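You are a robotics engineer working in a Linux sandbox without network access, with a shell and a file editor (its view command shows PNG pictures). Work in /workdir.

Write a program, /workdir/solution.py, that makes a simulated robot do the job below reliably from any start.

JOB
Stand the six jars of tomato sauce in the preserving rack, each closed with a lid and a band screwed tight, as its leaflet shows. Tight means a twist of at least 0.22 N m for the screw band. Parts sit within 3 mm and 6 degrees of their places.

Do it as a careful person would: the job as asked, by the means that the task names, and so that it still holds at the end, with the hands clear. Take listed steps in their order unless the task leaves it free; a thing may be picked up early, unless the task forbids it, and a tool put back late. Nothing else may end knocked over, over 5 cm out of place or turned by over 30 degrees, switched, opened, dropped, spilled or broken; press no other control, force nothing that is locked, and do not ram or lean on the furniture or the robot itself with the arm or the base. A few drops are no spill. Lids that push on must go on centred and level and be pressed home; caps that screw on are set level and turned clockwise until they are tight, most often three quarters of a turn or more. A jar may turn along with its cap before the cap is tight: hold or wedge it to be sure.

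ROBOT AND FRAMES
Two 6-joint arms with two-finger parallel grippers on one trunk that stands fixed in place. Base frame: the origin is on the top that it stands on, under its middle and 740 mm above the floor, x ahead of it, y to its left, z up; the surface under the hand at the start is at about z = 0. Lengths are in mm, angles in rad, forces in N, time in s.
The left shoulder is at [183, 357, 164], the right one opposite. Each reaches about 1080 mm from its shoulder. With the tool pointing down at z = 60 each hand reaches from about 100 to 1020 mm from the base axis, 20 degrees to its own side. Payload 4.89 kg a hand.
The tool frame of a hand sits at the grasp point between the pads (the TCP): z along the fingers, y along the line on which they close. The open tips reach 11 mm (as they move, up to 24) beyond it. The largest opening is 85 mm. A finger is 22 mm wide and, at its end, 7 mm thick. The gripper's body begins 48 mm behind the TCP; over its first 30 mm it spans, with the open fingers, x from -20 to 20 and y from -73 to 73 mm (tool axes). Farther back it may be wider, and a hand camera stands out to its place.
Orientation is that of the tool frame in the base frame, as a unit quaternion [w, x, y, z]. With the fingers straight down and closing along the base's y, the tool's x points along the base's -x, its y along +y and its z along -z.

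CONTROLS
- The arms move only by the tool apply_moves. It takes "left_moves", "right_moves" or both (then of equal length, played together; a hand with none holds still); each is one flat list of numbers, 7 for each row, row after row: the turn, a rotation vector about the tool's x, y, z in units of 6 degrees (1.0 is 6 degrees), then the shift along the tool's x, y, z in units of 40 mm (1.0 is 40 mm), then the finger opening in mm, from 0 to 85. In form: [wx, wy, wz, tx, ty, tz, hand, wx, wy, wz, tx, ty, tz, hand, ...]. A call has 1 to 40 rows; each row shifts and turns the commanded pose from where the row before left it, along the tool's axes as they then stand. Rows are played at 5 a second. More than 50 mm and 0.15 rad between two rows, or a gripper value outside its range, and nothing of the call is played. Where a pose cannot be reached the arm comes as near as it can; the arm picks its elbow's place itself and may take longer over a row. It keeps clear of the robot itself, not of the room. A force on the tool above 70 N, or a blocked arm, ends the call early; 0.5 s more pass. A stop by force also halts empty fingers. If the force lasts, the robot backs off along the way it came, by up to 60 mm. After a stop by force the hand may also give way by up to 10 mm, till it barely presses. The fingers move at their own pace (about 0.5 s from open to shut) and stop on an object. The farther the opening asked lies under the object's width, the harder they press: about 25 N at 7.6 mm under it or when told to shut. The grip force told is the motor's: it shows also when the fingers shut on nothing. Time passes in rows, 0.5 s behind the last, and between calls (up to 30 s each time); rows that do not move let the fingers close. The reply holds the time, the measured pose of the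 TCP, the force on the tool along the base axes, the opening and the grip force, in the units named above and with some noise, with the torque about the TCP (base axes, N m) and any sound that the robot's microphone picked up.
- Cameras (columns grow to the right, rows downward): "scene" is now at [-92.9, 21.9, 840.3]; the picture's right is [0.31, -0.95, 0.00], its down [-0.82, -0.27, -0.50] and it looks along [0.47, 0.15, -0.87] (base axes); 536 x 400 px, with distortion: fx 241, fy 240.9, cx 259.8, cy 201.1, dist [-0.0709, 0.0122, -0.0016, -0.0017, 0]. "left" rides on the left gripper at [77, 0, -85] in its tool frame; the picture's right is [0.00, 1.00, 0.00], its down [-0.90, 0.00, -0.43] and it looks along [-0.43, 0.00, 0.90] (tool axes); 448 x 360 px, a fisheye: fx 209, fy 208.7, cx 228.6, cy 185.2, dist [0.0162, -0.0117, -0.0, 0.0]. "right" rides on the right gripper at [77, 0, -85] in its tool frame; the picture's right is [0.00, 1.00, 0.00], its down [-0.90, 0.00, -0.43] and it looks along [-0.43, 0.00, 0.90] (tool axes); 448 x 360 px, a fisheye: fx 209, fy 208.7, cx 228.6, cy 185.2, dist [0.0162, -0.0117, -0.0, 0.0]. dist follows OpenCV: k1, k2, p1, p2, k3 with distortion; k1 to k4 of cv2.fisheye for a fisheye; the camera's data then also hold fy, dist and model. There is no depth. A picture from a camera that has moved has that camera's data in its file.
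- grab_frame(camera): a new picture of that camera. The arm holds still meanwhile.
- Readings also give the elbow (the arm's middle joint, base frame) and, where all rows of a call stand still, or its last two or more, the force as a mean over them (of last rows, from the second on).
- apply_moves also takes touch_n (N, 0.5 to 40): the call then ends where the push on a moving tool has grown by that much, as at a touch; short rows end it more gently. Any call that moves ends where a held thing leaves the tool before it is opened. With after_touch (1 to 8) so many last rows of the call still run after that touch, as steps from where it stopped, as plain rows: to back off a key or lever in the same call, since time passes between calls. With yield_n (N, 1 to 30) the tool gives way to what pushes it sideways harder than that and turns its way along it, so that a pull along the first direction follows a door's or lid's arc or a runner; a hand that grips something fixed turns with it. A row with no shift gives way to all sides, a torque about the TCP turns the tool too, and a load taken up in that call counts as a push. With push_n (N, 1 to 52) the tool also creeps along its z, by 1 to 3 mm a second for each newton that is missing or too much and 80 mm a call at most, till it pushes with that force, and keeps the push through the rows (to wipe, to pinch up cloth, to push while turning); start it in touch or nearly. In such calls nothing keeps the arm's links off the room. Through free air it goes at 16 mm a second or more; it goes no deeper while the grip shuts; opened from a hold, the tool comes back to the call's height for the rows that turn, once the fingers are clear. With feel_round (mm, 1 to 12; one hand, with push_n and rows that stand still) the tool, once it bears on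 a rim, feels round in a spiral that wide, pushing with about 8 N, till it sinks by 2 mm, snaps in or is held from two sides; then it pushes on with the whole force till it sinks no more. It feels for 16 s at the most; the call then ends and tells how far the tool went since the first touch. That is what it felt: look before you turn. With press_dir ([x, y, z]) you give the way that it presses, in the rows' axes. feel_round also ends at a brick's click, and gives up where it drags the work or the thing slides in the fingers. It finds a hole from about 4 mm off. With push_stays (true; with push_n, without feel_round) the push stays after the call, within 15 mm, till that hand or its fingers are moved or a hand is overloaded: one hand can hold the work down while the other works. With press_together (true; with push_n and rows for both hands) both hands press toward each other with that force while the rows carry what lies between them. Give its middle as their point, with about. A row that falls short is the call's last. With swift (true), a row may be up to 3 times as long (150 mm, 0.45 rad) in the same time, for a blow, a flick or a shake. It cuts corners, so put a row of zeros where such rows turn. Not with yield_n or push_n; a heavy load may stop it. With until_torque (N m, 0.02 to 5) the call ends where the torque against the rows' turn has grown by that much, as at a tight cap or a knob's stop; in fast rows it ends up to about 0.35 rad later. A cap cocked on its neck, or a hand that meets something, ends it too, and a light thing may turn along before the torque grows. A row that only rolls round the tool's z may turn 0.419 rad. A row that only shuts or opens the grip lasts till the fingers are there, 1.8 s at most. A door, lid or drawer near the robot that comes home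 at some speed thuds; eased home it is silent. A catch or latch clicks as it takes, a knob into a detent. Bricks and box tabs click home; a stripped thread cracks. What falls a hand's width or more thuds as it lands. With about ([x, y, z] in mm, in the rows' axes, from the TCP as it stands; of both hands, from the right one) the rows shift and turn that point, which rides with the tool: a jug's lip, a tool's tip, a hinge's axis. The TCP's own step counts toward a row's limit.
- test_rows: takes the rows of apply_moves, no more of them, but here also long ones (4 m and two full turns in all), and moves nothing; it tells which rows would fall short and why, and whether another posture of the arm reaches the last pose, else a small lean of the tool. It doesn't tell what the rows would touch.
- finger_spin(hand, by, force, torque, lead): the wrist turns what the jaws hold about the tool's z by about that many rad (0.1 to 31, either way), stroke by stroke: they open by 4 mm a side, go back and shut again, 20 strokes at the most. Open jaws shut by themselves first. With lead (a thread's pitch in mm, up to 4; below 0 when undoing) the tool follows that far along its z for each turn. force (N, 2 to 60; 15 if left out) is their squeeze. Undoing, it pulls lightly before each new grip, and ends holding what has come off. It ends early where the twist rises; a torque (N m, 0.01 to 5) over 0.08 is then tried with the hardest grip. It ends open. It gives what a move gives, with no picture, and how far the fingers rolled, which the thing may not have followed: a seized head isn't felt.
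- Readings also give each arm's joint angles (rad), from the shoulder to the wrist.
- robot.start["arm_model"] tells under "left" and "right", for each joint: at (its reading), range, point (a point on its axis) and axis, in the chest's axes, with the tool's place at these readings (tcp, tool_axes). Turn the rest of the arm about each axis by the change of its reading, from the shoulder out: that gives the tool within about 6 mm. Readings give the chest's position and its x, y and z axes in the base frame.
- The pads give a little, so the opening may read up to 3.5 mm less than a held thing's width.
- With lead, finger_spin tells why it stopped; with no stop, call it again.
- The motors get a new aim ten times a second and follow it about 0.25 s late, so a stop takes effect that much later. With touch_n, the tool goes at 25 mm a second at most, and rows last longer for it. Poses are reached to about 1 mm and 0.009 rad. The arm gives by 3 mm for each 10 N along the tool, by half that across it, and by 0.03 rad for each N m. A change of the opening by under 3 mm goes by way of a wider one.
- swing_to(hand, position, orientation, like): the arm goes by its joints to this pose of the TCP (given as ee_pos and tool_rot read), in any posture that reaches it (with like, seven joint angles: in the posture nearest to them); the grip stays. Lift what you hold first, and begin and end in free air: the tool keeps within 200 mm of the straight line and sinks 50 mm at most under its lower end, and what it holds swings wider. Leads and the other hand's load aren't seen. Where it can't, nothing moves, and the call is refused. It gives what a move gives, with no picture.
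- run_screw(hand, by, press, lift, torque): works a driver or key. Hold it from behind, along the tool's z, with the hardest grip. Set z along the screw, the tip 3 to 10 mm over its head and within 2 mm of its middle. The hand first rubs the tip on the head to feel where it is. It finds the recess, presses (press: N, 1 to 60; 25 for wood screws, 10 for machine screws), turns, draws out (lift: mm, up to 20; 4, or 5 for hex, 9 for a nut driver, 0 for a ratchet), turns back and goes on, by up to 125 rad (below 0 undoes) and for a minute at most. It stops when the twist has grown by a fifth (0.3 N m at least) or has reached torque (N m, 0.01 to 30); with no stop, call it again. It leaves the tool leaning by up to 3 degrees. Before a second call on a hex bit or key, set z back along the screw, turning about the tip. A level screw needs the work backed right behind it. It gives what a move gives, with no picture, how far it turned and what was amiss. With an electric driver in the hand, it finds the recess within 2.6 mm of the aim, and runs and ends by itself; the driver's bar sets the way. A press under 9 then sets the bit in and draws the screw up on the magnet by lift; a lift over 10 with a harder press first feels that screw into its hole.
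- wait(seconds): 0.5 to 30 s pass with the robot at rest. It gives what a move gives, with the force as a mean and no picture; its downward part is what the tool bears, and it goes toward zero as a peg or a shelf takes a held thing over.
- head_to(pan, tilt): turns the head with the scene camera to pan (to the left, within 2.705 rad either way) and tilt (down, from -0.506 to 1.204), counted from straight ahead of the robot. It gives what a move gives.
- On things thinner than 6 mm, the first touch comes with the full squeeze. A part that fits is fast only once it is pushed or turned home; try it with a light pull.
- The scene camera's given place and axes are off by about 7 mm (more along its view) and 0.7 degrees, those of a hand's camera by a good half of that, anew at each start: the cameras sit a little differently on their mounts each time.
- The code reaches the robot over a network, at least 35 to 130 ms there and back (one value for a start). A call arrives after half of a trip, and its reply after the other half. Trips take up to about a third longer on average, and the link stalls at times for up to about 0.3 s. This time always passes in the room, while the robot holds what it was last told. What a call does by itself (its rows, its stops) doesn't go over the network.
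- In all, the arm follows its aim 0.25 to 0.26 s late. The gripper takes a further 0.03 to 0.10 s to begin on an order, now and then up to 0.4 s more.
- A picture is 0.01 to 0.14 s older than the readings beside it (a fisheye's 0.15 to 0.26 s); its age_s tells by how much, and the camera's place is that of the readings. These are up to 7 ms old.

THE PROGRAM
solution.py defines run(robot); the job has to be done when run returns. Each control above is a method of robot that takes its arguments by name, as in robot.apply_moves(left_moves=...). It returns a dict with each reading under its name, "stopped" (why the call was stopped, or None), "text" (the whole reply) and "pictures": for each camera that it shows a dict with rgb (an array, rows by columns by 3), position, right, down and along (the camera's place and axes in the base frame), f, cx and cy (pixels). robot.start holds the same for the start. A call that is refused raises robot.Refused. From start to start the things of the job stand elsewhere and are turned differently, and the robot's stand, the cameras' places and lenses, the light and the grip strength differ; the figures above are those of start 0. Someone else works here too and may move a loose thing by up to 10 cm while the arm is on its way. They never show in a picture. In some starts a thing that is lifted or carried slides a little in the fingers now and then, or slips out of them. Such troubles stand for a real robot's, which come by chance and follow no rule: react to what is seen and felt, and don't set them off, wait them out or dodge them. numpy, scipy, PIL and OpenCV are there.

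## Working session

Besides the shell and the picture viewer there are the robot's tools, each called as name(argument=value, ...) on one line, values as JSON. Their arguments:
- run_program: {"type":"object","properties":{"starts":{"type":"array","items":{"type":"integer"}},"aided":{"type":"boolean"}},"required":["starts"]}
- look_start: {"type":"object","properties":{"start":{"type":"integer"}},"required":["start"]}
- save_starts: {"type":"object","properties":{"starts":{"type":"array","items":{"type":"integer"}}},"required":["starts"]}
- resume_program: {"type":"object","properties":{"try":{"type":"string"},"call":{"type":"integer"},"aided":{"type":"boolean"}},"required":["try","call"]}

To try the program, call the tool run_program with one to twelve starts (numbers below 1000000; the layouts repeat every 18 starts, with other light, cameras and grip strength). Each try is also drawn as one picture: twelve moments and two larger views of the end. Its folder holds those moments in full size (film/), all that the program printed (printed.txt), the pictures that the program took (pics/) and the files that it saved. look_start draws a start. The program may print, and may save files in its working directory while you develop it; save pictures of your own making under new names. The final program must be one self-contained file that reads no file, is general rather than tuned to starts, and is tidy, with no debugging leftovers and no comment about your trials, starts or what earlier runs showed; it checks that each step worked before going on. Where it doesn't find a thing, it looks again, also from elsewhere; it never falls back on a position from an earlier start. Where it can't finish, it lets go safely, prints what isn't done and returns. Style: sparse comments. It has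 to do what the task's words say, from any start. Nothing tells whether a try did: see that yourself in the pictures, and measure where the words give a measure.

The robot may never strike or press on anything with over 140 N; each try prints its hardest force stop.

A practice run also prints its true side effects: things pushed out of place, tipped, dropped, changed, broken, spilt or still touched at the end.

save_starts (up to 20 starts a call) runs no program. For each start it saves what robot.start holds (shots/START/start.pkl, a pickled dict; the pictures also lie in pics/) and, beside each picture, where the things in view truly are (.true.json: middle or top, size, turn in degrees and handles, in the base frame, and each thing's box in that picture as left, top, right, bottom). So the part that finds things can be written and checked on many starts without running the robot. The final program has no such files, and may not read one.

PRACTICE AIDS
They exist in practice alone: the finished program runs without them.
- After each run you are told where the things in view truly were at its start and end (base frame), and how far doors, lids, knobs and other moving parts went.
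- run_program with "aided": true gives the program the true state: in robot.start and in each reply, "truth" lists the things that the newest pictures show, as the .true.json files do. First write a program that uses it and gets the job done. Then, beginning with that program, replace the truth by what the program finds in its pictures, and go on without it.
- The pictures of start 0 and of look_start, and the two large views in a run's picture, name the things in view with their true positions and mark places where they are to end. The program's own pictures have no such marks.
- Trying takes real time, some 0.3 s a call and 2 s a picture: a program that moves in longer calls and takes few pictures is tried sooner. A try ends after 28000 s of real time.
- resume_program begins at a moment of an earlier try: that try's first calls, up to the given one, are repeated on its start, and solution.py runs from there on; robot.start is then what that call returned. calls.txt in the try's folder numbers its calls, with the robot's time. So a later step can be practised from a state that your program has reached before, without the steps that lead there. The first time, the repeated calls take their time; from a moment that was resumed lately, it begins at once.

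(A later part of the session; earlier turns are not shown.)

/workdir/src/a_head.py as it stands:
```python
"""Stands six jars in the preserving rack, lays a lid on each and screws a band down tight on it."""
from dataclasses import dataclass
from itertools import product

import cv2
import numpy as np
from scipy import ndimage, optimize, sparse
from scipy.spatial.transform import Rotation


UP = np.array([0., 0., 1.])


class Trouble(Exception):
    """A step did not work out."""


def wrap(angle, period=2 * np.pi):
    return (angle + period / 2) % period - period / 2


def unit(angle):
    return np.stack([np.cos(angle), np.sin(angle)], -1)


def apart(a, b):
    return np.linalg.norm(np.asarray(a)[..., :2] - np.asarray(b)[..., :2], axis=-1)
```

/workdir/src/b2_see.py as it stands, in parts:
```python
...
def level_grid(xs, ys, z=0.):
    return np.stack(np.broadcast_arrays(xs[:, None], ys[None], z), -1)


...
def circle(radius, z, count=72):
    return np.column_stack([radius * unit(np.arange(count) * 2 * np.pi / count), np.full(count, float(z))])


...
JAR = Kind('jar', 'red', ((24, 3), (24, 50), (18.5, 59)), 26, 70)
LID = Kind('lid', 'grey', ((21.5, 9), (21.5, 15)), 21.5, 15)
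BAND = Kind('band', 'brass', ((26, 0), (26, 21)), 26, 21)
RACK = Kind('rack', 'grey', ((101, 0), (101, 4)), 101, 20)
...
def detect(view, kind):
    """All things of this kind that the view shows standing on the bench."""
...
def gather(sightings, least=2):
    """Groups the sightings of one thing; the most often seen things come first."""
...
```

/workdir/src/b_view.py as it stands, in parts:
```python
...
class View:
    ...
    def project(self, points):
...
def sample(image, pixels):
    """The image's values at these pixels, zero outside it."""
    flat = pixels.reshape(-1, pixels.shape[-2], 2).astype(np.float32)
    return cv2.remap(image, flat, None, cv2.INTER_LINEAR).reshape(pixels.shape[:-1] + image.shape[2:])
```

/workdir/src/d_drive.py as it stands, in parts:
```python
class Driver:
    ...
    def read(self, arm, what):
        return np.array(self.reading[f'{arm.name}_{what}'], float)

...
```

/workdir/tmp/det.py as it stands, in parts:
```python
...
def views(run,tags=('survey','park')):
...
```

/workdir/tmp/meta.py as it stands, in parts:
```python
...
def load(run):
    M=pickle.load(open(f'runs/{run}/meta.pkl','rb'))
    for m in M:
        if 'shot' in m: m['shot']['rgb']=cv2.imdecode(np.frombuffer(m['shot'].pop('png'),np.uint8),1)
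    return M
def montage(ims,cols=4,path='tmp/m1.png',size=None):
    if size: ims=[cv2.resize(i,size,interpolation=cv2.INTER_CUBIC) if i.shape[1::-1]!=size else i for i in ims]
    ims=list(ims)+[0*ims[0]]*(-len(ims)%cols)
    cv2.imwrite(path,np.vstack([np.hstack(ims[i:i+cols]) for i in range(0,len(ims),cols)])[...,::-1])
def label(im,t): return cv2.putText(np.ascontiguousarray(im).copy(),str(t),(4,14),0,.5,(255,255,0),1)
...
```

View /workdir/tmp/m1.png

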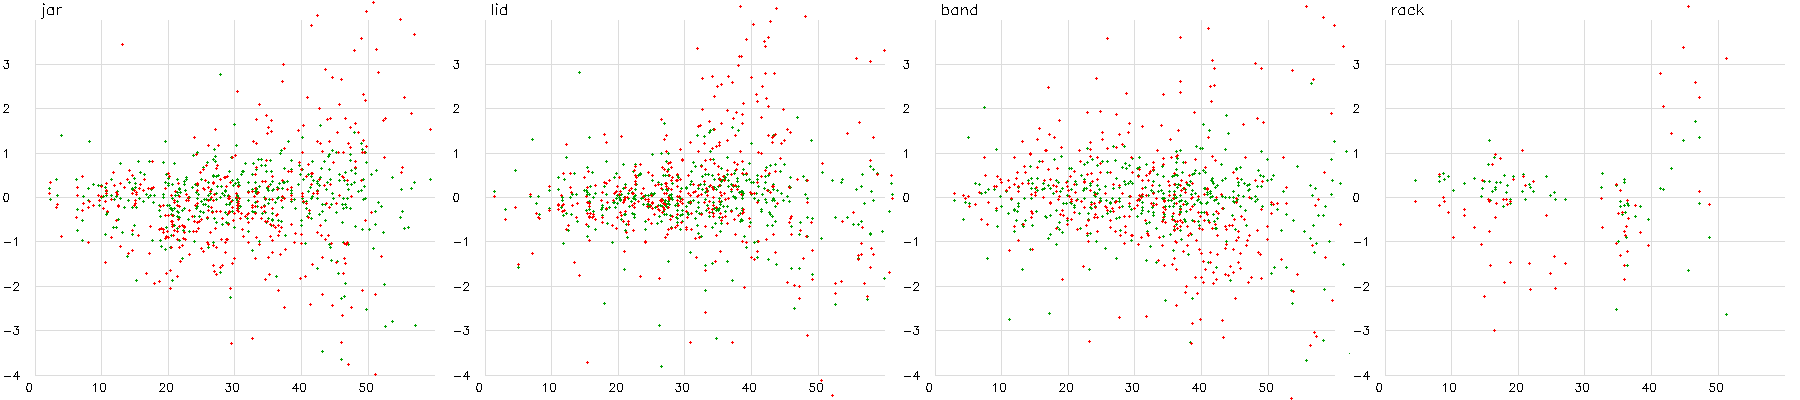

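```bash
cd /workdir && cat > tmp/ba2.py <<'E'
import sys; sys.path.insert(0,'tmp')
exec(open('tmp/det.py').read().split("if __name__")[0])
OUT=pickle.load(open('tmp/ba.pkl','rb'))
for run in sorted(glob.glob('runs/01[12]*'))[:15]:
    V,mounts=views(run[5:],('survey','park','again'))
    for c in mounts: mounts[c][:]=OUT[run[5:]][0][c]
    L=[v for v in V if v.cam=='left']; a,b=L[3],L[4]
    d=[s.at[:2]-t.at[:2] for k in(LID,BAND) for s in detect(a,k) for t in detect(b,k) if apart(s.at,t.at)<10]
    txt=f'{run[9:]:8s} again {np.round(np.median(d,0),2)} cam {np.round(a.position-b.position,1)}'
    V.remove(b)
    G=gather([s for v in V for k in(JAR,LID,BAND) for s in detect(v,k) if s.support>.85]); P0=np.array([np.median([s.at[:2] for s in g],0) for g in G])
    marks=[(i,s.view,np.mean([z for _,z in s.kind.shape]),s) for i,g in enumerate(G) for s in g]; by={}
    for i,v,z,s in marks: by.setdefault(v,[]).append([i,z,*v.project(s.at+z*UP)])
    by={v:np.array(r) for v,r in by.items()}; I0={v:(v.focal.copy(),v.centre.copy(),v.dist.copy()) for v in by}
    for mode in([0,0,0,0],[1,0,0,0],[1,1,1,1]):
        def res(x):
            mounts['left'][:]=x[:6]; mounts['right'][:]=x[10:16]; P=x[20:].reshape(-1,2); out=[]
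            for v,r in by.items():
                q=(x[6:10] if v.cam=='left' else x[16:20])*mode; f,c,k=I0[v]; v.focal=f*(1+q[0]); v.centre=c+q[1:3]; v.dist=k+[q[3],0,0,0]
                out.append(v.project(np.column_stack([P[r[:,0].astype(int)],r[:,1]]))-r[:,2:4])
            return np.r_[np.vstack(out).ravel(),x[[6,7,8,9,16,17,18,19]]*1e-3]
        sc=np.r_[np.tile([.006]*3+[3]*3+[.01,1,1,.01],2),np.ones(P0.size)]
        r=optimize.least_squares(res,np.r_[mounts['left'],[0]*4,mounts['right'],[0]*4,P0.ravel()],loss='soft_l1',f_scale=.2,x_scale=sc,max_nfev=30)
        txt+=' | %.3f'%np.mean(np.abs(r.fun))+f' z{r.x[5]:.1f},{r.x[15]:.1f}'+('' if not mode[0] else f' f{100*r.x[6]:.1f},{100*r.x[16]:.1f}')+('' if not mode[1] else f' c{np.round(r.x[[7,8,17,18]],1)} k{np.round(r.x[[9,19]],3)}')
    print(txt)
E
python3 tmp/ba2.py
```

```text
start0   again [-0.15  0.1 ] cam [0. 0. 0.] | 0.202 z-4.1,5.6 | 0.200 z-4.9,3.3 f0.1,0.5 | 0.186 z-5.2,8.9 f0.3,-0.9 c[ 0.1 -1.2  0.3 -2.1] k[-0.002  0.008]
start2   again [ 0.02 -0.23] cam [0. 0. 0.] | 0.222 z-5.5,-7.7 | 0.210 z-1.8,-11.8 f-0.6,0.7 | 0.203 z-2.7,-13.3 f-0.3,1.1 c[-0.6  0.  -1.8 -0.1] k[-0.002 -0.003]
start5   again [0.16 0.05] cam [0. 0. 0.] | 0.255 z-2.8,3.4 | 0.254 z-0.4,4.9 f-0.5,-0.3 | 0.194 z-3.2,7.1 f0.9,-0.6 c[-4.4 -0.9 -3.3 -0.9] k[-0.014  0.003]
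start1   again [0.15 0.24] cam [0.  0.1 0. ] | 0.164 z3.8,17.4 | 0.164 z3.0,16.5 f0.1,0.2 | 0.131 z1.9,13.4 f0.5,0.8 c[ 1.8 -1.1 -0.4 -3.4] k[-0.005 -0.006]
start10  again [0.18 0.12] cam [0.  0.1 0. ] | 0.155 z-0.4,2.2 | 0.149 z-3.9,1.8 f0.6,0.1 | 0.128 z-4.3,2.5 f1.1,-0.1 c[-0.8 -2.4 -0.2  0.2] k[-0.008  0.001]
start11  again [-0.09  0.23] cam [0.  0.1 0. ] | 0.230 z-6.9,1.4 | 0.230 z-6.7,-0.1 f-0.0,0.3 | 0.219 z-6.9,-0.8 f0.2,0.3 c[ 1.  -1.9 -2.2 -1.4] k[-0.003  0.002]
start13  again [-0.25 -0.04] cam [-0.1  0.   0. ] | 0.174 z-0.4,2.1 | 0.173 z-1.9,2.9 f0.2,-0.2 | 0.151 z-0.5,1.3 f0.2,0.2 c[-1.7 -3.1 -0.3 -0.8] k[-0.004 -0.003]
start14  again [0.08 0.2 ] cam [0. 0. 0.] | 0.179 z-11.4,0.5 | 0.178 z-12.0,-0.5 f0.1,0.2 | 0.159 z-15.1,0.4 f1.2,-0.0 c[ 0.5 -1.6  1.4 -0.3] k[-0.01   0.001]
start16  again [0.16 0.08] cam [0. 0. 0.] | 0.156 z-0.9,3.3 | 0.153 z0.3,2.4 f-0.2,0.2 | 0.150 z1.1,3.2 f-0.4,-0.0 c[-0.6 -0.5 -0.3 -1. ] k[0.002 0.002]
start17  again [-1.61 -0.25] cam [0. 0. 0.] | 0.191 z-2.2,10.1 | 0.188 z-3.8,10.7 f0.3,-0.1 | 0.172 z-4.1,8.0 f0.5,0.6 c[-1.6 -0.3 -1.7 -0.5] k[-0.003 -0.005]
start3   again [0.07 0.04] cam [0.  0.  0.1] | 0.176 z4.0,0.7 | 0.176 z4.3,1.0 f-0.1,-0.1 | 0.152 z-0.9,1.6 f1.4,-0.2 c[ 0.4 -1.4 -0.7  0.9] k[-0.01   0.002]
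start6   again [ 0.36 -0.2 ] cam [0.  0.1 0.1] | 0.156 z3.3,-2.9 | 0.155 z2.6,-1.5 f0.1,-0.3 | 0.141 z3.2,-1.5 f0.2,-0.3 c[-0.2 -1.8 -0.3  0.8] k[-0.002  0.001]
start7   again [ 0.1  -0.01] cam [-0.1  0.   0. ] | 0.180 z7.3,4.2 | 0.180 z6.7,3.8 f0.1,0.1 | 0.150 z5.4,2.0 f0.9,0.6 c[-0.9 -2.2 -0.2  0.3] k[-0.009 -0.003]
start8   again [-0.03  0.23] cam [0. 0. 0.] | 0.179 z0.4,-2.6 | 0.171 z3.1,-5.1 f-0.4,0.5 | 0.130 z1.8,-6.6 f0.3,0.8 c[ 0.7 -3.  -0.8 -2.1] k[-0.01  -0.001]
start9   again [ 0.26 -0.1 ] cam [0. 0. 0.] | 0.161 z0.9,3.2 | 0.159 z-0.8,3.0 f0.3,0.1 | 0.137 z-1.1,-0.3 f0.6,0.9 c[ 0.5 -1.2 -0.2 -0.5] k[-0.005 -0.006]
```

```bash
cd /workdir && cat > tmp/floor.py <<'E'
import sys; sys.path.insert(0,'tmp')
exec(open('tmp/det.py').read().split("if __name__")[0]); exec(open('src/c_arm.py').read())
OUT=pickle.load(open('tmp/ba.pkl','rb')); ims=[]
for run in sorted(glob.glob('runs/01[12]*'))[:12]:
    V,mounts=views(run[5:])
    for c in mounts: mounts[c][:]=OUT[run[5:]][0][c]
    G=level_grid(np.arange(-150.,900,5),np.arange(-900.,1300,5))
    n=sum(sample(cv2.erode(v.maps['wood'],np.ones((2,2))),v.project(G)) for v in V)
    im=np.clip(np.stack([n*250,n*100,n*40],-1),0,255).astype(np.uint8)
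    ims.append(label(im[::-1,::-1],run[9:]))
montage(ims,3)
E
python3 tmp/floor.py
```

```text
(no output)
```

View /workdir/tmp/m1.png

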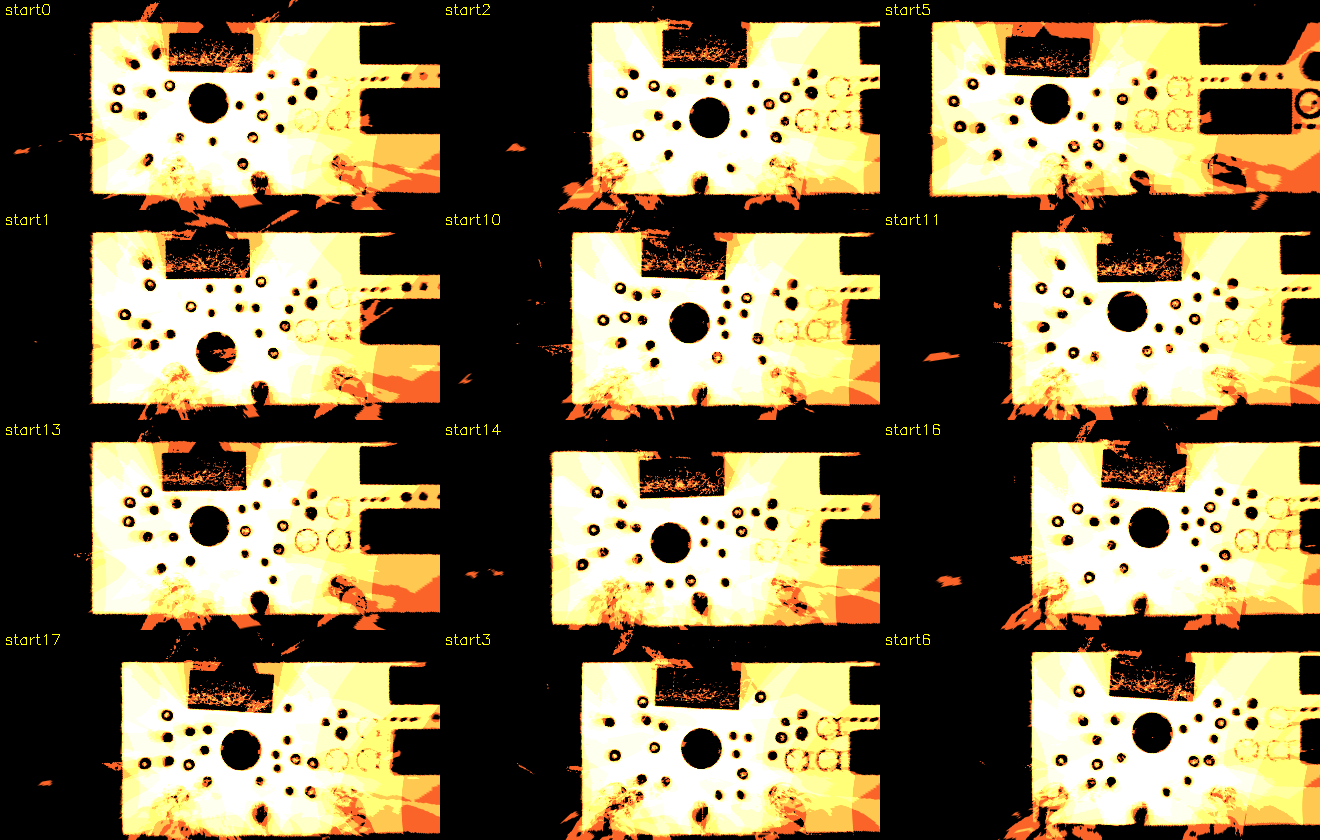

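```bash
cd /workdir && cat > tmp/ring.py <<'E'
import sys; sys.path.insert(0,'tmp')
exec(open('tmp/det.py').read().split("if __name__")[0])
OUT=pickle.load(open('tmp/ba.pkl','rb')); ims=[]; acc=[];accz={z:[] for z in(4,12,16,18,20,22,24)}
for run in sorted(glob.glob('runs/01[12]*')):
    V,mounts=views(run[5:],('survey',))
    for c in mounts: mounts[c][:]=OUT[run[5:]][0][c]
    c=[p for k,p in OUT[run[5:]][1] if k=='rack'][0]; yaw=np.radians([t['yaw'] for v in V for t in v.truth if 'rack' in t['name']][0])
    for v in V:
        if not any(s.support>.7 for s in detect(v,RACK)): continue
        g=np.arange(-115,115,.5)
        for z in accz:
            G=level_grid(g,g,z); G[...,:2]=G[...,:2]@np.array([unit(yaw),unit(yaw+np.pi/2)])+c
            L=sample(v.light,v.project(G)); accz[z].append(np.hypot(*np.gradient(L)))
            if z==20 and len(ims)<8 and len(acc)%5==0: ims.append(sample(v.rgb,v.project(G)))
        acc.append(1)
for z in(4,16,20,24):
    m=np.mean(accz[z],0); ims.append(label(np.repeat(np.clip(m/m.max()*255,0,255).astype(np.uint8)[...,None],3,2),z))
for z in accz:
    m=np.mean(accz[z],0).astype(np.float32)
    print(z,[ (R,round(100*float(np.mean([sample(m,(circle(r,0)[:,:2]+R*unit(k*np.pi/3)+115)[:,::-1]*2).mean() for k in range(6) for r in(27,31)])),2)) for R in(66,67,68,69,70)])
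montage(ims)
E
python3 tmp/ring.py
```

```text
4 [(66, 3.85), (67, 4.02), (68, 4.17), (69, 4.18), (70, 4.03)]
12 [(66, 4.15), (67, 4.1), (68, 3.97), (69, 3.93), (70, 3.98)]
16 [(66, 3.9), (67, 3.87), (68, 3.85), (69, 3.82), (70, 3.74)]
18 [(66, 3.69), (67, 3.69), (68, 3.72), (69, 3.66), (70, 3.52)]
20 [(66, 3.45), (67, 3.46), (68, 3.47), (69, 3.38), (70, 3.25)]
22 [(66, 3.22), (67, 3.21), (68, 3.16), (69, 3.08), (70, 2.97)]
24 [(66, 3.02), (67, 2.96), (68, 2.88), (69, 2.79), (70, 2.73)]
```

View /workdir/tmp/m1.png

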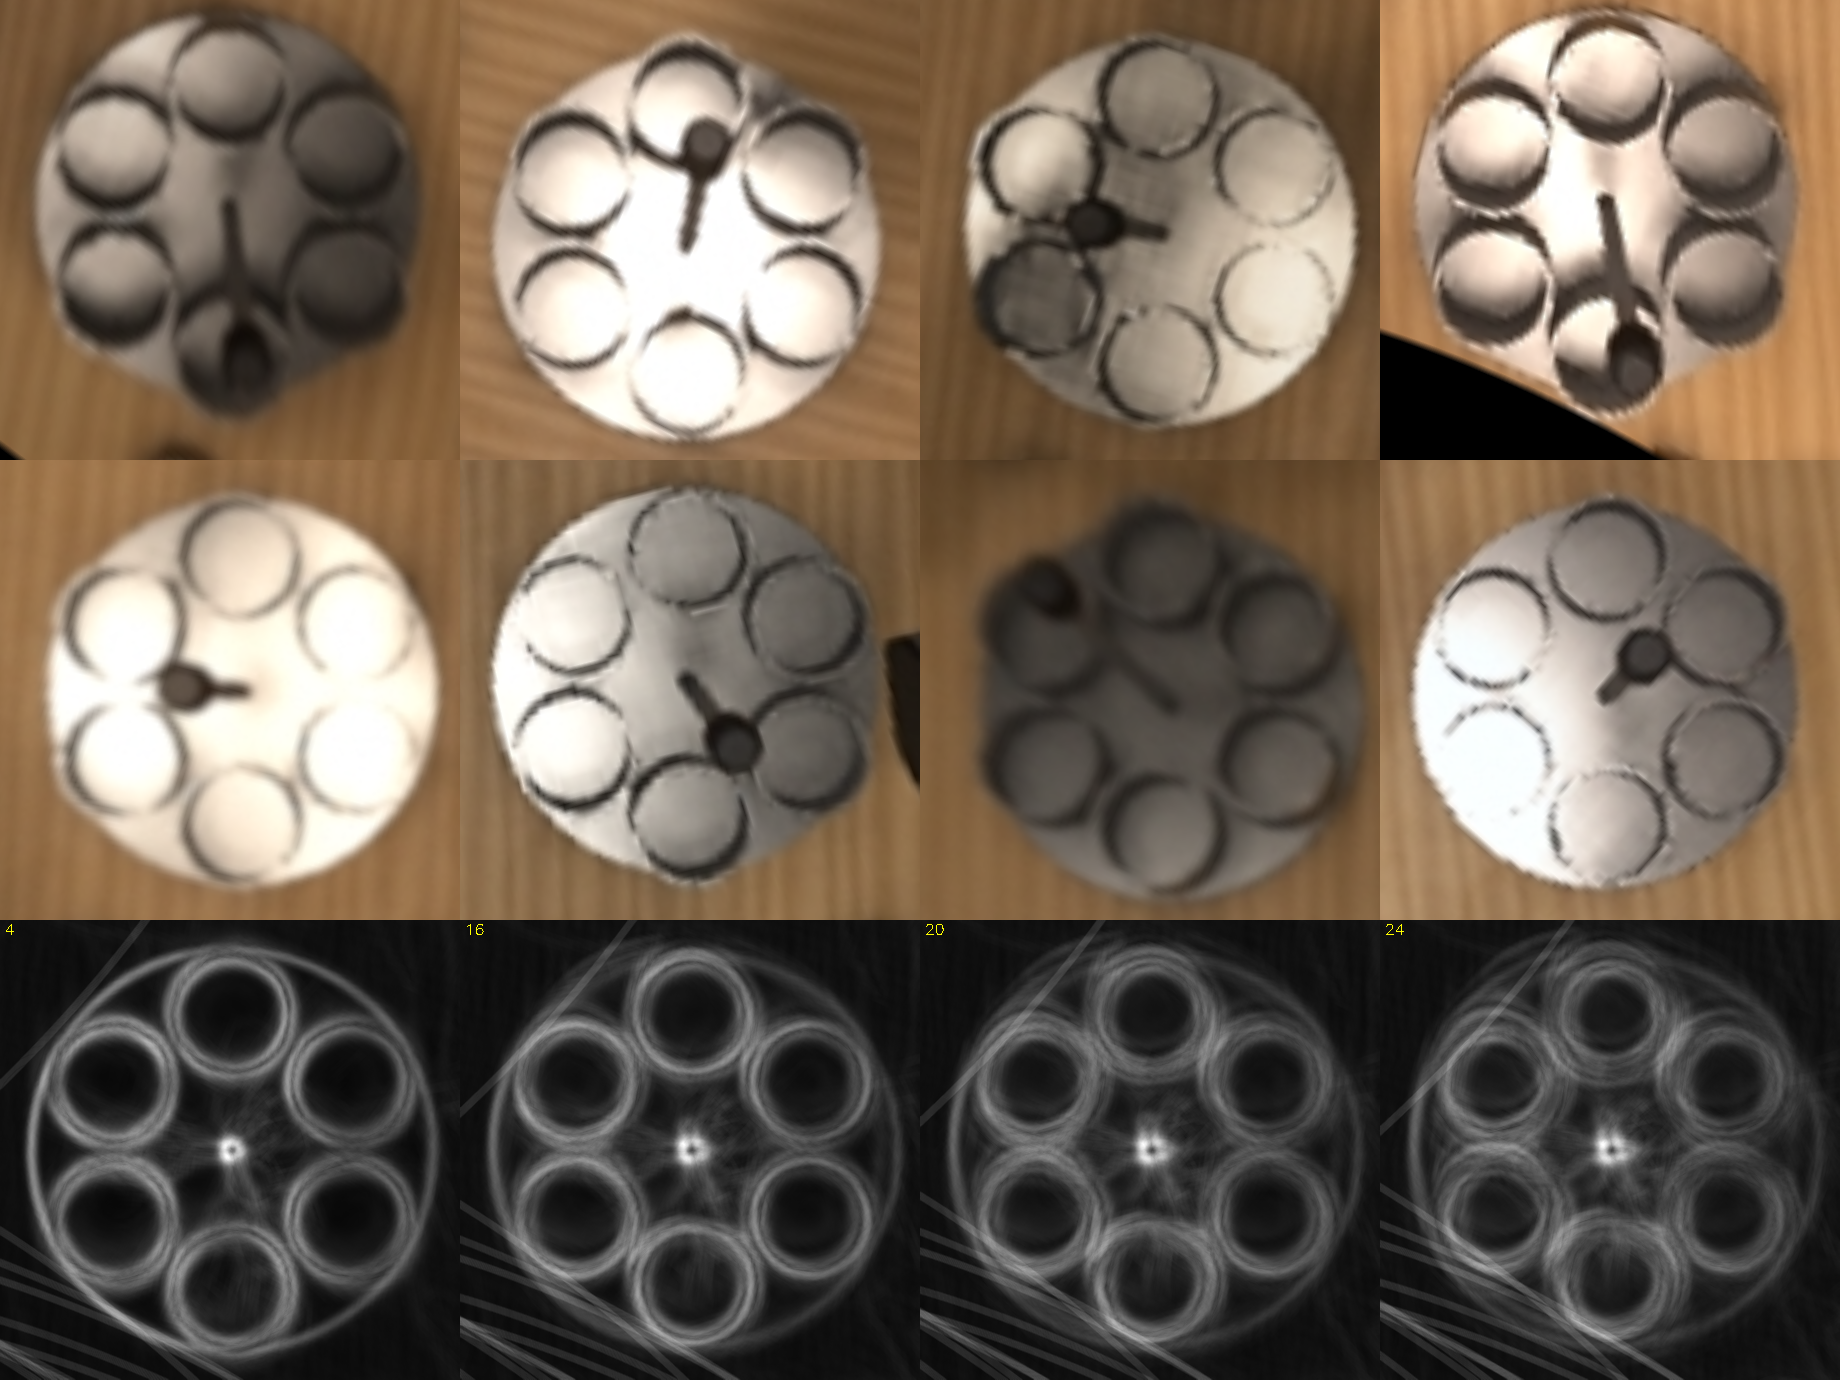

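```bash
cd /workdir; ls; ls src tmp runs; wc -l src/*; cat src/a_head.py src/b_view.py src/b2_see.py
```

```text
log.txt
pics
runs
shots
solution.py
src
start0
tmp
runs:
002_start4
003_start4
004_start4
005_start4
006_start4
007_start4
008_start4
009_start4
010_start2
010_start5
011_start0
011_start2
011_start5
012_start1
012_start10
012_start11
012_start13
012_start14
012_start16
012_start17
012_start3
012_start6
012_start7
012_start8
012_start9

src:
a_head.py
b2_see.py
b_view.py
c_arm.py
d_drive.py
x_survey.py

tmp:
ba.pkl
ba.py
ba2.py
base.py
cal0.py
cc.py
col.py
cs.py
det.py
floor.py
lay.py
m1.png
m2.png
m3.png
meta.py
mont.py
plot.py
pole.py
probe.pkl
probe.py
ring.py
scene0.png
scene1.png
scene2.png
tk.py
wall.py
   28 src/a_head.py
  191 src/b2_see.py
   51 src/b_view.py
  160 src/c_arm.py
   60 src/d_drive.py
   64 src/x_survey.py
  554 total
"""Stands six jars in the preserving rack, lays a lid on each and screws a band down tight on it."""
from dataclasses import dataclass
from itertools import product

import cv2
import numpy as np
from scipy import ndimage, optimize, sparse
from scipy.spatial.transform import Rotation


UP = np.array([0., 0., 1.])


class Trouble(Exception):
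    """A step did not work out."""


def wrap(angle, period=2 * np.pi):
    return (angle + period / 2) % period - period / 2


def unit(angle):
    return np.stack([np.cos(angle), np.sin(angle)], -1)


def apart(a, b):
    return np.linalg.norm(np.asarray(a)[..., :2] - np.asarray(b)[..., :2], axis=-1)


# ---------------------------------------------------------------- pictures

class View:
    """A picture with its camera; mount is the camera's turn and shift from where it is said to be."""

    def __init__(self, shot, mount):
        self.rgb, self.mount = shot['rgb'], mount
        self.position = np.array(shot['position'], float)
        self.axes = np.array([shot['right'], shot['down'], shot['along']], float).T
        self.focal = np.array([shot['f'], shot.get('fy', shot['f'])])
        self.centre = np.array([shot['cx'], shot['cy']])
        self.dist, self.fisheye = np.array(shot['dist'], float), shot['model'] == 'fisheye'

    def place(self):
        return self.position + self.axes @ self.mount[3:], self.axes @ cv2.Rodrigues(self.mount[:3])[0]

    def project(self, points):
        position, axes = self.place()
        x, y, z = np.moveaxis((points - position) @ axes, -1, 0)
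        k, off = self.dist, np.hypot(x, y) + 1e-9
        angle = np.arctan2(off, z)
        if self.fisheye:
            t = angle ** 2
            scale = angle * (1 + t * (k[0] + t * (k[1] + t * (k[2] + t * k[3])))) / off
            u, v = x * scale, y * scale
        else:
            x, y = x / z, y / z
            t = x * x + y * y
            scale = 1 + t * (k[0] + t * (k[1] + t * k[4]))
            u = x * scale + 2 * k[2] * x * y + k[3] * (t + 2 * x * x)
            v = y * scale + 2 * k[3] * x * y + k[2] * (t + 2 * y * y)
        return np.where((angle < 1.3)[..., None], np.stack([u, v], -1) * self.focal + self.centre, -99.)

    def shows(self, pixels):
        inside = ((pixels > 3) & (pixels < np.array(self.rgb.shape[1::-1]) - 4)).all(-1)
        return inside & (apart(pixels, self.centre) < 1.06 * self.focal[0])

    def on_level(self, pixels, z):
        flat = ((np.asarray(pixels, float) - self.centre) / self.focal).reshape(-1, 1, 2)
        flat = (cv2.fisheye if self.fisheye else cv2).undistortPoints(flat, np.eye(3), self.dist).reshape(-1, 2)
        position, axes = self.place()
        rays = np.column_stack([flat, np.ones(len(flat))]) @ axes.T
        return position + rays * ((z - position[2]) / np.minimum(rays[:, 2:], -1e-3))


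def sample(image, pixels):
    """The image's values at these pixels, zero outside it."""
    flat = pixels.reshape(-1, pixels.shape[-2], 2).astype(np.float32)
    return cv2.remap(image, flat, None, cv2.INTER_LINEAR).reshape(pixels.shape[:-1] + image.shape[2:])


def chroma(rgb):
    logs = np.log(rgb + 2)
    return logs[..., 1] - logs[..., 0], logs[..., 2] - logs[..., 1]


def level_grid(xs, ys, z=0.):
    return np.stack(np.broadcast_arrays(xs[:, None], ys[None], z), -1)


def wood_tint(views):
    """The commonest warm colour on the bench, against which all colours of that camera are judged."""
    bench = level_grid(np.arange(0., 520, 8), np.arange(-500., 900, 8))
    seen = np.vstack([sample(cv2.blur(view.rgb.astype(np.float32), (3, 3)), view.project(bench)).reshape(-1, 3)
                      for view in views])
    tints = np.column_stack(chroma(seen[seen[:, 0] > 45]))
    counts, reds, blues = np.histogram2d(*tints.T, 30, [(-.7, -.1), (-.8, -.22)])
    row, column = np.unravel_index(ndimage.gaussian_filter(counts, 1.5).argmax(), counts.shape)
    tint = np.array([reds[row], blues[column]])
    for _ in range(4):
        tint = tints[np.linalg.norm(tints - tint, axis=1) < .12].mean(0)
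    return tint


def classify(view, tint):
    """Gives the view a map, from 0 to 1, for each material."""
    rgb = cv2.GaussianBlur(view.rgb.astype(np.float32), (0, 0), .6)
    a, b = chroma(rgb)
    a, b = a - np.float32(tint[0]), b - np.float32(tint[1])
    grey = (.6 * a + .8 * b) / .4
    wood = (np.abs(grey + .06) < .46) & (np.abs(b - 1.6 * a) < .15) & (rgb[..., 0] > 25)
    view.light = np.log(rgb[..., 1] + 6)
    lit = np.clip((rgb[..., 0] - 12) / 12, 0, 1)
    view.maps = {'wood': wood.astype(np.float32), 'grey': np.clip(grey, 0, 1), 'red': np.clip(-a / .7, 0, 1) * lit,
                 'brass': np.clip(np.minimum(1.6 * a - b, -1.3 * b) / .4, 0, 1) * lit}


def circle(radius, z, count=72):
    return np.column_stack([radius * unit(np.arange(count) * 2 * np.pi / count), np.full(count, float(z))])


@dataclass(frozen=True)
class Kind:
    name: str
    colour: str
    shape: tuple
    radius: float
    height: float

    def points(self):
        return np.vstack([circle(radius, z) for radius, z in self.shape])


JAR = Kind('jar', 'red', ((24, 3), (24, 50), (18.5, 59)), 26, 70)
LID = Kind('lid', 'grey', ((21.5, 9), (21.5, 15)), 21.5, 15)
BAND = Kind('band', 'brass', ((26, 0), (26, 21)), 26, 21)
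RACK = Kind('rack', 'grey', ((101, 0), (101, 4)), 101, 20)


def outline(view, points, count=64):
    """Points evenly spread round the outline of a convex body, and the outline's normals in the picture."""
    pixels = view.project(points)
    hull = cv2.convexHull(pixels.astype(np.float32), returnPoints=False).ravel()
    hull = np.r_[hull, hull[0]]
    along = np.r_[0, np.cumsum(np.linalg.norm(np.diff(pixels[hull], axis=0), axis=1))]
    marks = np.linspace(0, along[-1], count, endpoint=False)
    rim = np.column_stack([np.interp(marks, along, column) for column in points[hull].T])
    pixels = view.project(rim)
    tangent = np.roll(pixels, -1, 0) - np.roll(pixels, 1, 0)
    return rim, tangent[:, ::-1] * [1, -1] / (np.linalg.norm(tangent, axis=1, keepdims=True) + 1e-9)


def find_edges(image, pixels, normals, reach):
    """How far along each normal the image falls most steeply, and by how much."""
    steps = np.arange(-reach - 1.5, reach + 1.51, .5)
    profile = sample(image, pixels[:, None] + steps[:, None] * normals[:, None])
    fall = profile[:, :-4] - profile[:, 4:]
    best = (fall * (1 - .35 * (steps[2:-2] / reach) ** 2))[:, 1:-1].argmax(1) + 1
    before, peak, after = (fall[np.arange(len(fall)), best + k] for k in (-1, 0, 1))
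    return steps[best + 2] + np.clip(.25 * (after - before) / (2 * peak - before - after + 1e-4), -.5, .5), peak


@dataclass
class Sighting:
    kind: Kind
    view: View
    at: np.ndarray
    support: float
    spread: float
    rim: np.ndarray
    normals: np.ndarray
    edges: np.ndarray


def fit(view, kind, at, doubt=8., free=np.eye(3)[:2]):
    """Shifts the outline of a thing, along the free directions, till it lies on the edges of its colour."""
    at, points = np.array(at, float), kind.points()
    scale = view.focal[0] / np.linalg.norm(at + points[-1] - view.position)
    swell = 0.
    for reach in np.maximum(np.array([1, .6, .3, 0, 0]) * doubt * scale, 2).round():
        rim, normals = outline(view, at + points)
        pixels = view.project(rim)
        offset, strength = find_edges(view.maps[kind.colour], pixels, normals, reach)
        usable = (strength > .22) & view.shows(pixels)
        if usable.sum() < 12:
            return None
        slopes = np.column_stack([((view.project(rim + way) - pixels) * normals).sum(1) for way in free]
                                 + [np.ones(len(rim))])
        step = np.r_[np.zeros(len(free)), swell]
        damping = np.diag([.01] * len(free) + [3.])
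        for tolerance in (reach, reach / 2, .8, .5):
            weight = usable * np.minimum(strength * 2, 1) / (1 + ((offset - slopes @ step) / tolerance) ** 2) ** 2
            normal = slopes.T @ (weight[:, None] * slopes) + damping
            step = np.linalg.solve(normal, slopes.T @ (weight * offset))
        shift, swell = step[:-1] @ free, step[-1]
        at += shift
    good = usable & (np.abs(offset - slopes @ step) < .8) & (abs(swell) < 1 + .5 * scale)
    spread = .6 * np.sqrt(np.linalg.eigvalsh(np.linalg.inv(normal)[:-1, :-1]).max())
    edges = pixels + (offset - swell)[:, None] * normals
    return Sighting(kind, view, at, good.mean(), spread, (rim + shift - at)[good], normals[good], edges[good])


def stands_on_bench(seen):
    view, kind = seen.view, seen.kind
    rim, normals = outline(view, seen.at + kind.points())
    pixels = view.project(rim)
    scale = view.focal[0] / np.linalg.norm(seen.at - view.position)
    if seen.support < .5 or sample(view.maps['wood'], pixels + (2 + 6 * scale) * normals).mean() < .5:
        return False
    if kind is not LID:
        return True
    middle, ring = (sample(view.light, view.project(seen.at + circle(r, LID.height, 12))) for r in (2, 12))
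    bench = sample(view.light, pixels + (2 + 6 * scale) * normals)
    return np.percentile(ring, 25) - middle.min() < .1 and np.median(ring) > np.median(bench) + .15


def detect(view, kind):
    """All things of this kind that the view shows standing on the bench."""
    mask = (view.maps[kind.colour] > .55).astype(np.uint8)
    if kind.colour == 'grey':
        mask = cv2.morphologyEx(mask, cv2.MORPH_OPEN, np.ones((5, 5), np.uint8))
    _, _, stats, centres = cv2.connectedComponentsWithStats(mask)
    middle = np.mean([z for _, z in kind.shape])
    found = []
    for area, at in zip(stats[1:, cv2.CC_STAT_AREA], view.on_level(centres, middle)[1:]):
        size = np.pi * (kind.radius * view.focal[0] / np.linalg.norm(at - view.position)) ** 2
        if -100 < at[0] < 900 and area > 20 and .25 * size < area < 2.6 * size:
            seen = fit(view, kind, [at[0], at[1], 0], .45 * kind.radius)
            if seen and stands_on_bench(seen) and all(apart(seen.at, other.at) > 30 for other in found):
                found.append(seen)
    return found


def gather(sightings, least=2):
    """Groups the sightings of one thing; the most often seen things come first."""
    groups = []
    while sightings:
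        near = [[other for other in sightings if other.kind is seen.kind and apart(seen.at, other.at) < 18]
                for seen in sightings]
        group = max(near, key=len)
        if len(group) < least:
            break
        groups.append(group)
        sightings = [seen for seen in sightings if apart(seen.at, group[0].at) > 36]
    return groups


def calibrate(groups, mounts):
    """Adjusts the cameras' mounts till their views agree on where the things are, and returns those places."""
    marks = [(index, seen.view, np.mean([z for _, z in seen.kind.shape]), seen)
             for index, group in enumerate(groups) for seen in group]
    by_view = {}
    for index, view, z, seen in marks:
        by_view.setdefault(view, []).append([index, z, *view.project(seen.at + z * UP), seen.support ** 2])
    by_view = {view: np.array(rows) for view, rows in by_view.items()}
    expected = np.tile([.006] * 3 + [3.] * 3, len(mounts))

    def misfit(values):
        for mount, value in zip(mounts, values[:len(expected)].reshape(-1, 6)):
            mount[:] = value
        places = values[len(expected):].reshape(-1, 2)
        errors = [(view.project(np.column_stack([places[rows[:, 0].astype(int)], rows[:, 1]])) - rows[:, 2:4])
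                  * rows[:, 4:] for view, rows in by_view.items()]
        return np.r_[np.vstack(errors).ravel(), .15 * values[:len(expected)] / expected]

    guess = np.r_[np.ravel(mounts), np.ravel([np.median([seen.at[:2] for seen in group], 0) for group in groups])]
    best = optimize.least_squares(misfit, guess, loss='soft_l1', f_scale=.2, max_nfev=30,
                                  x_scale=np.r_[expected, np.ones(2 * len(groups))]).x
    misfit(best)
    return best[len(expected):].reshape(-1, 2)
```

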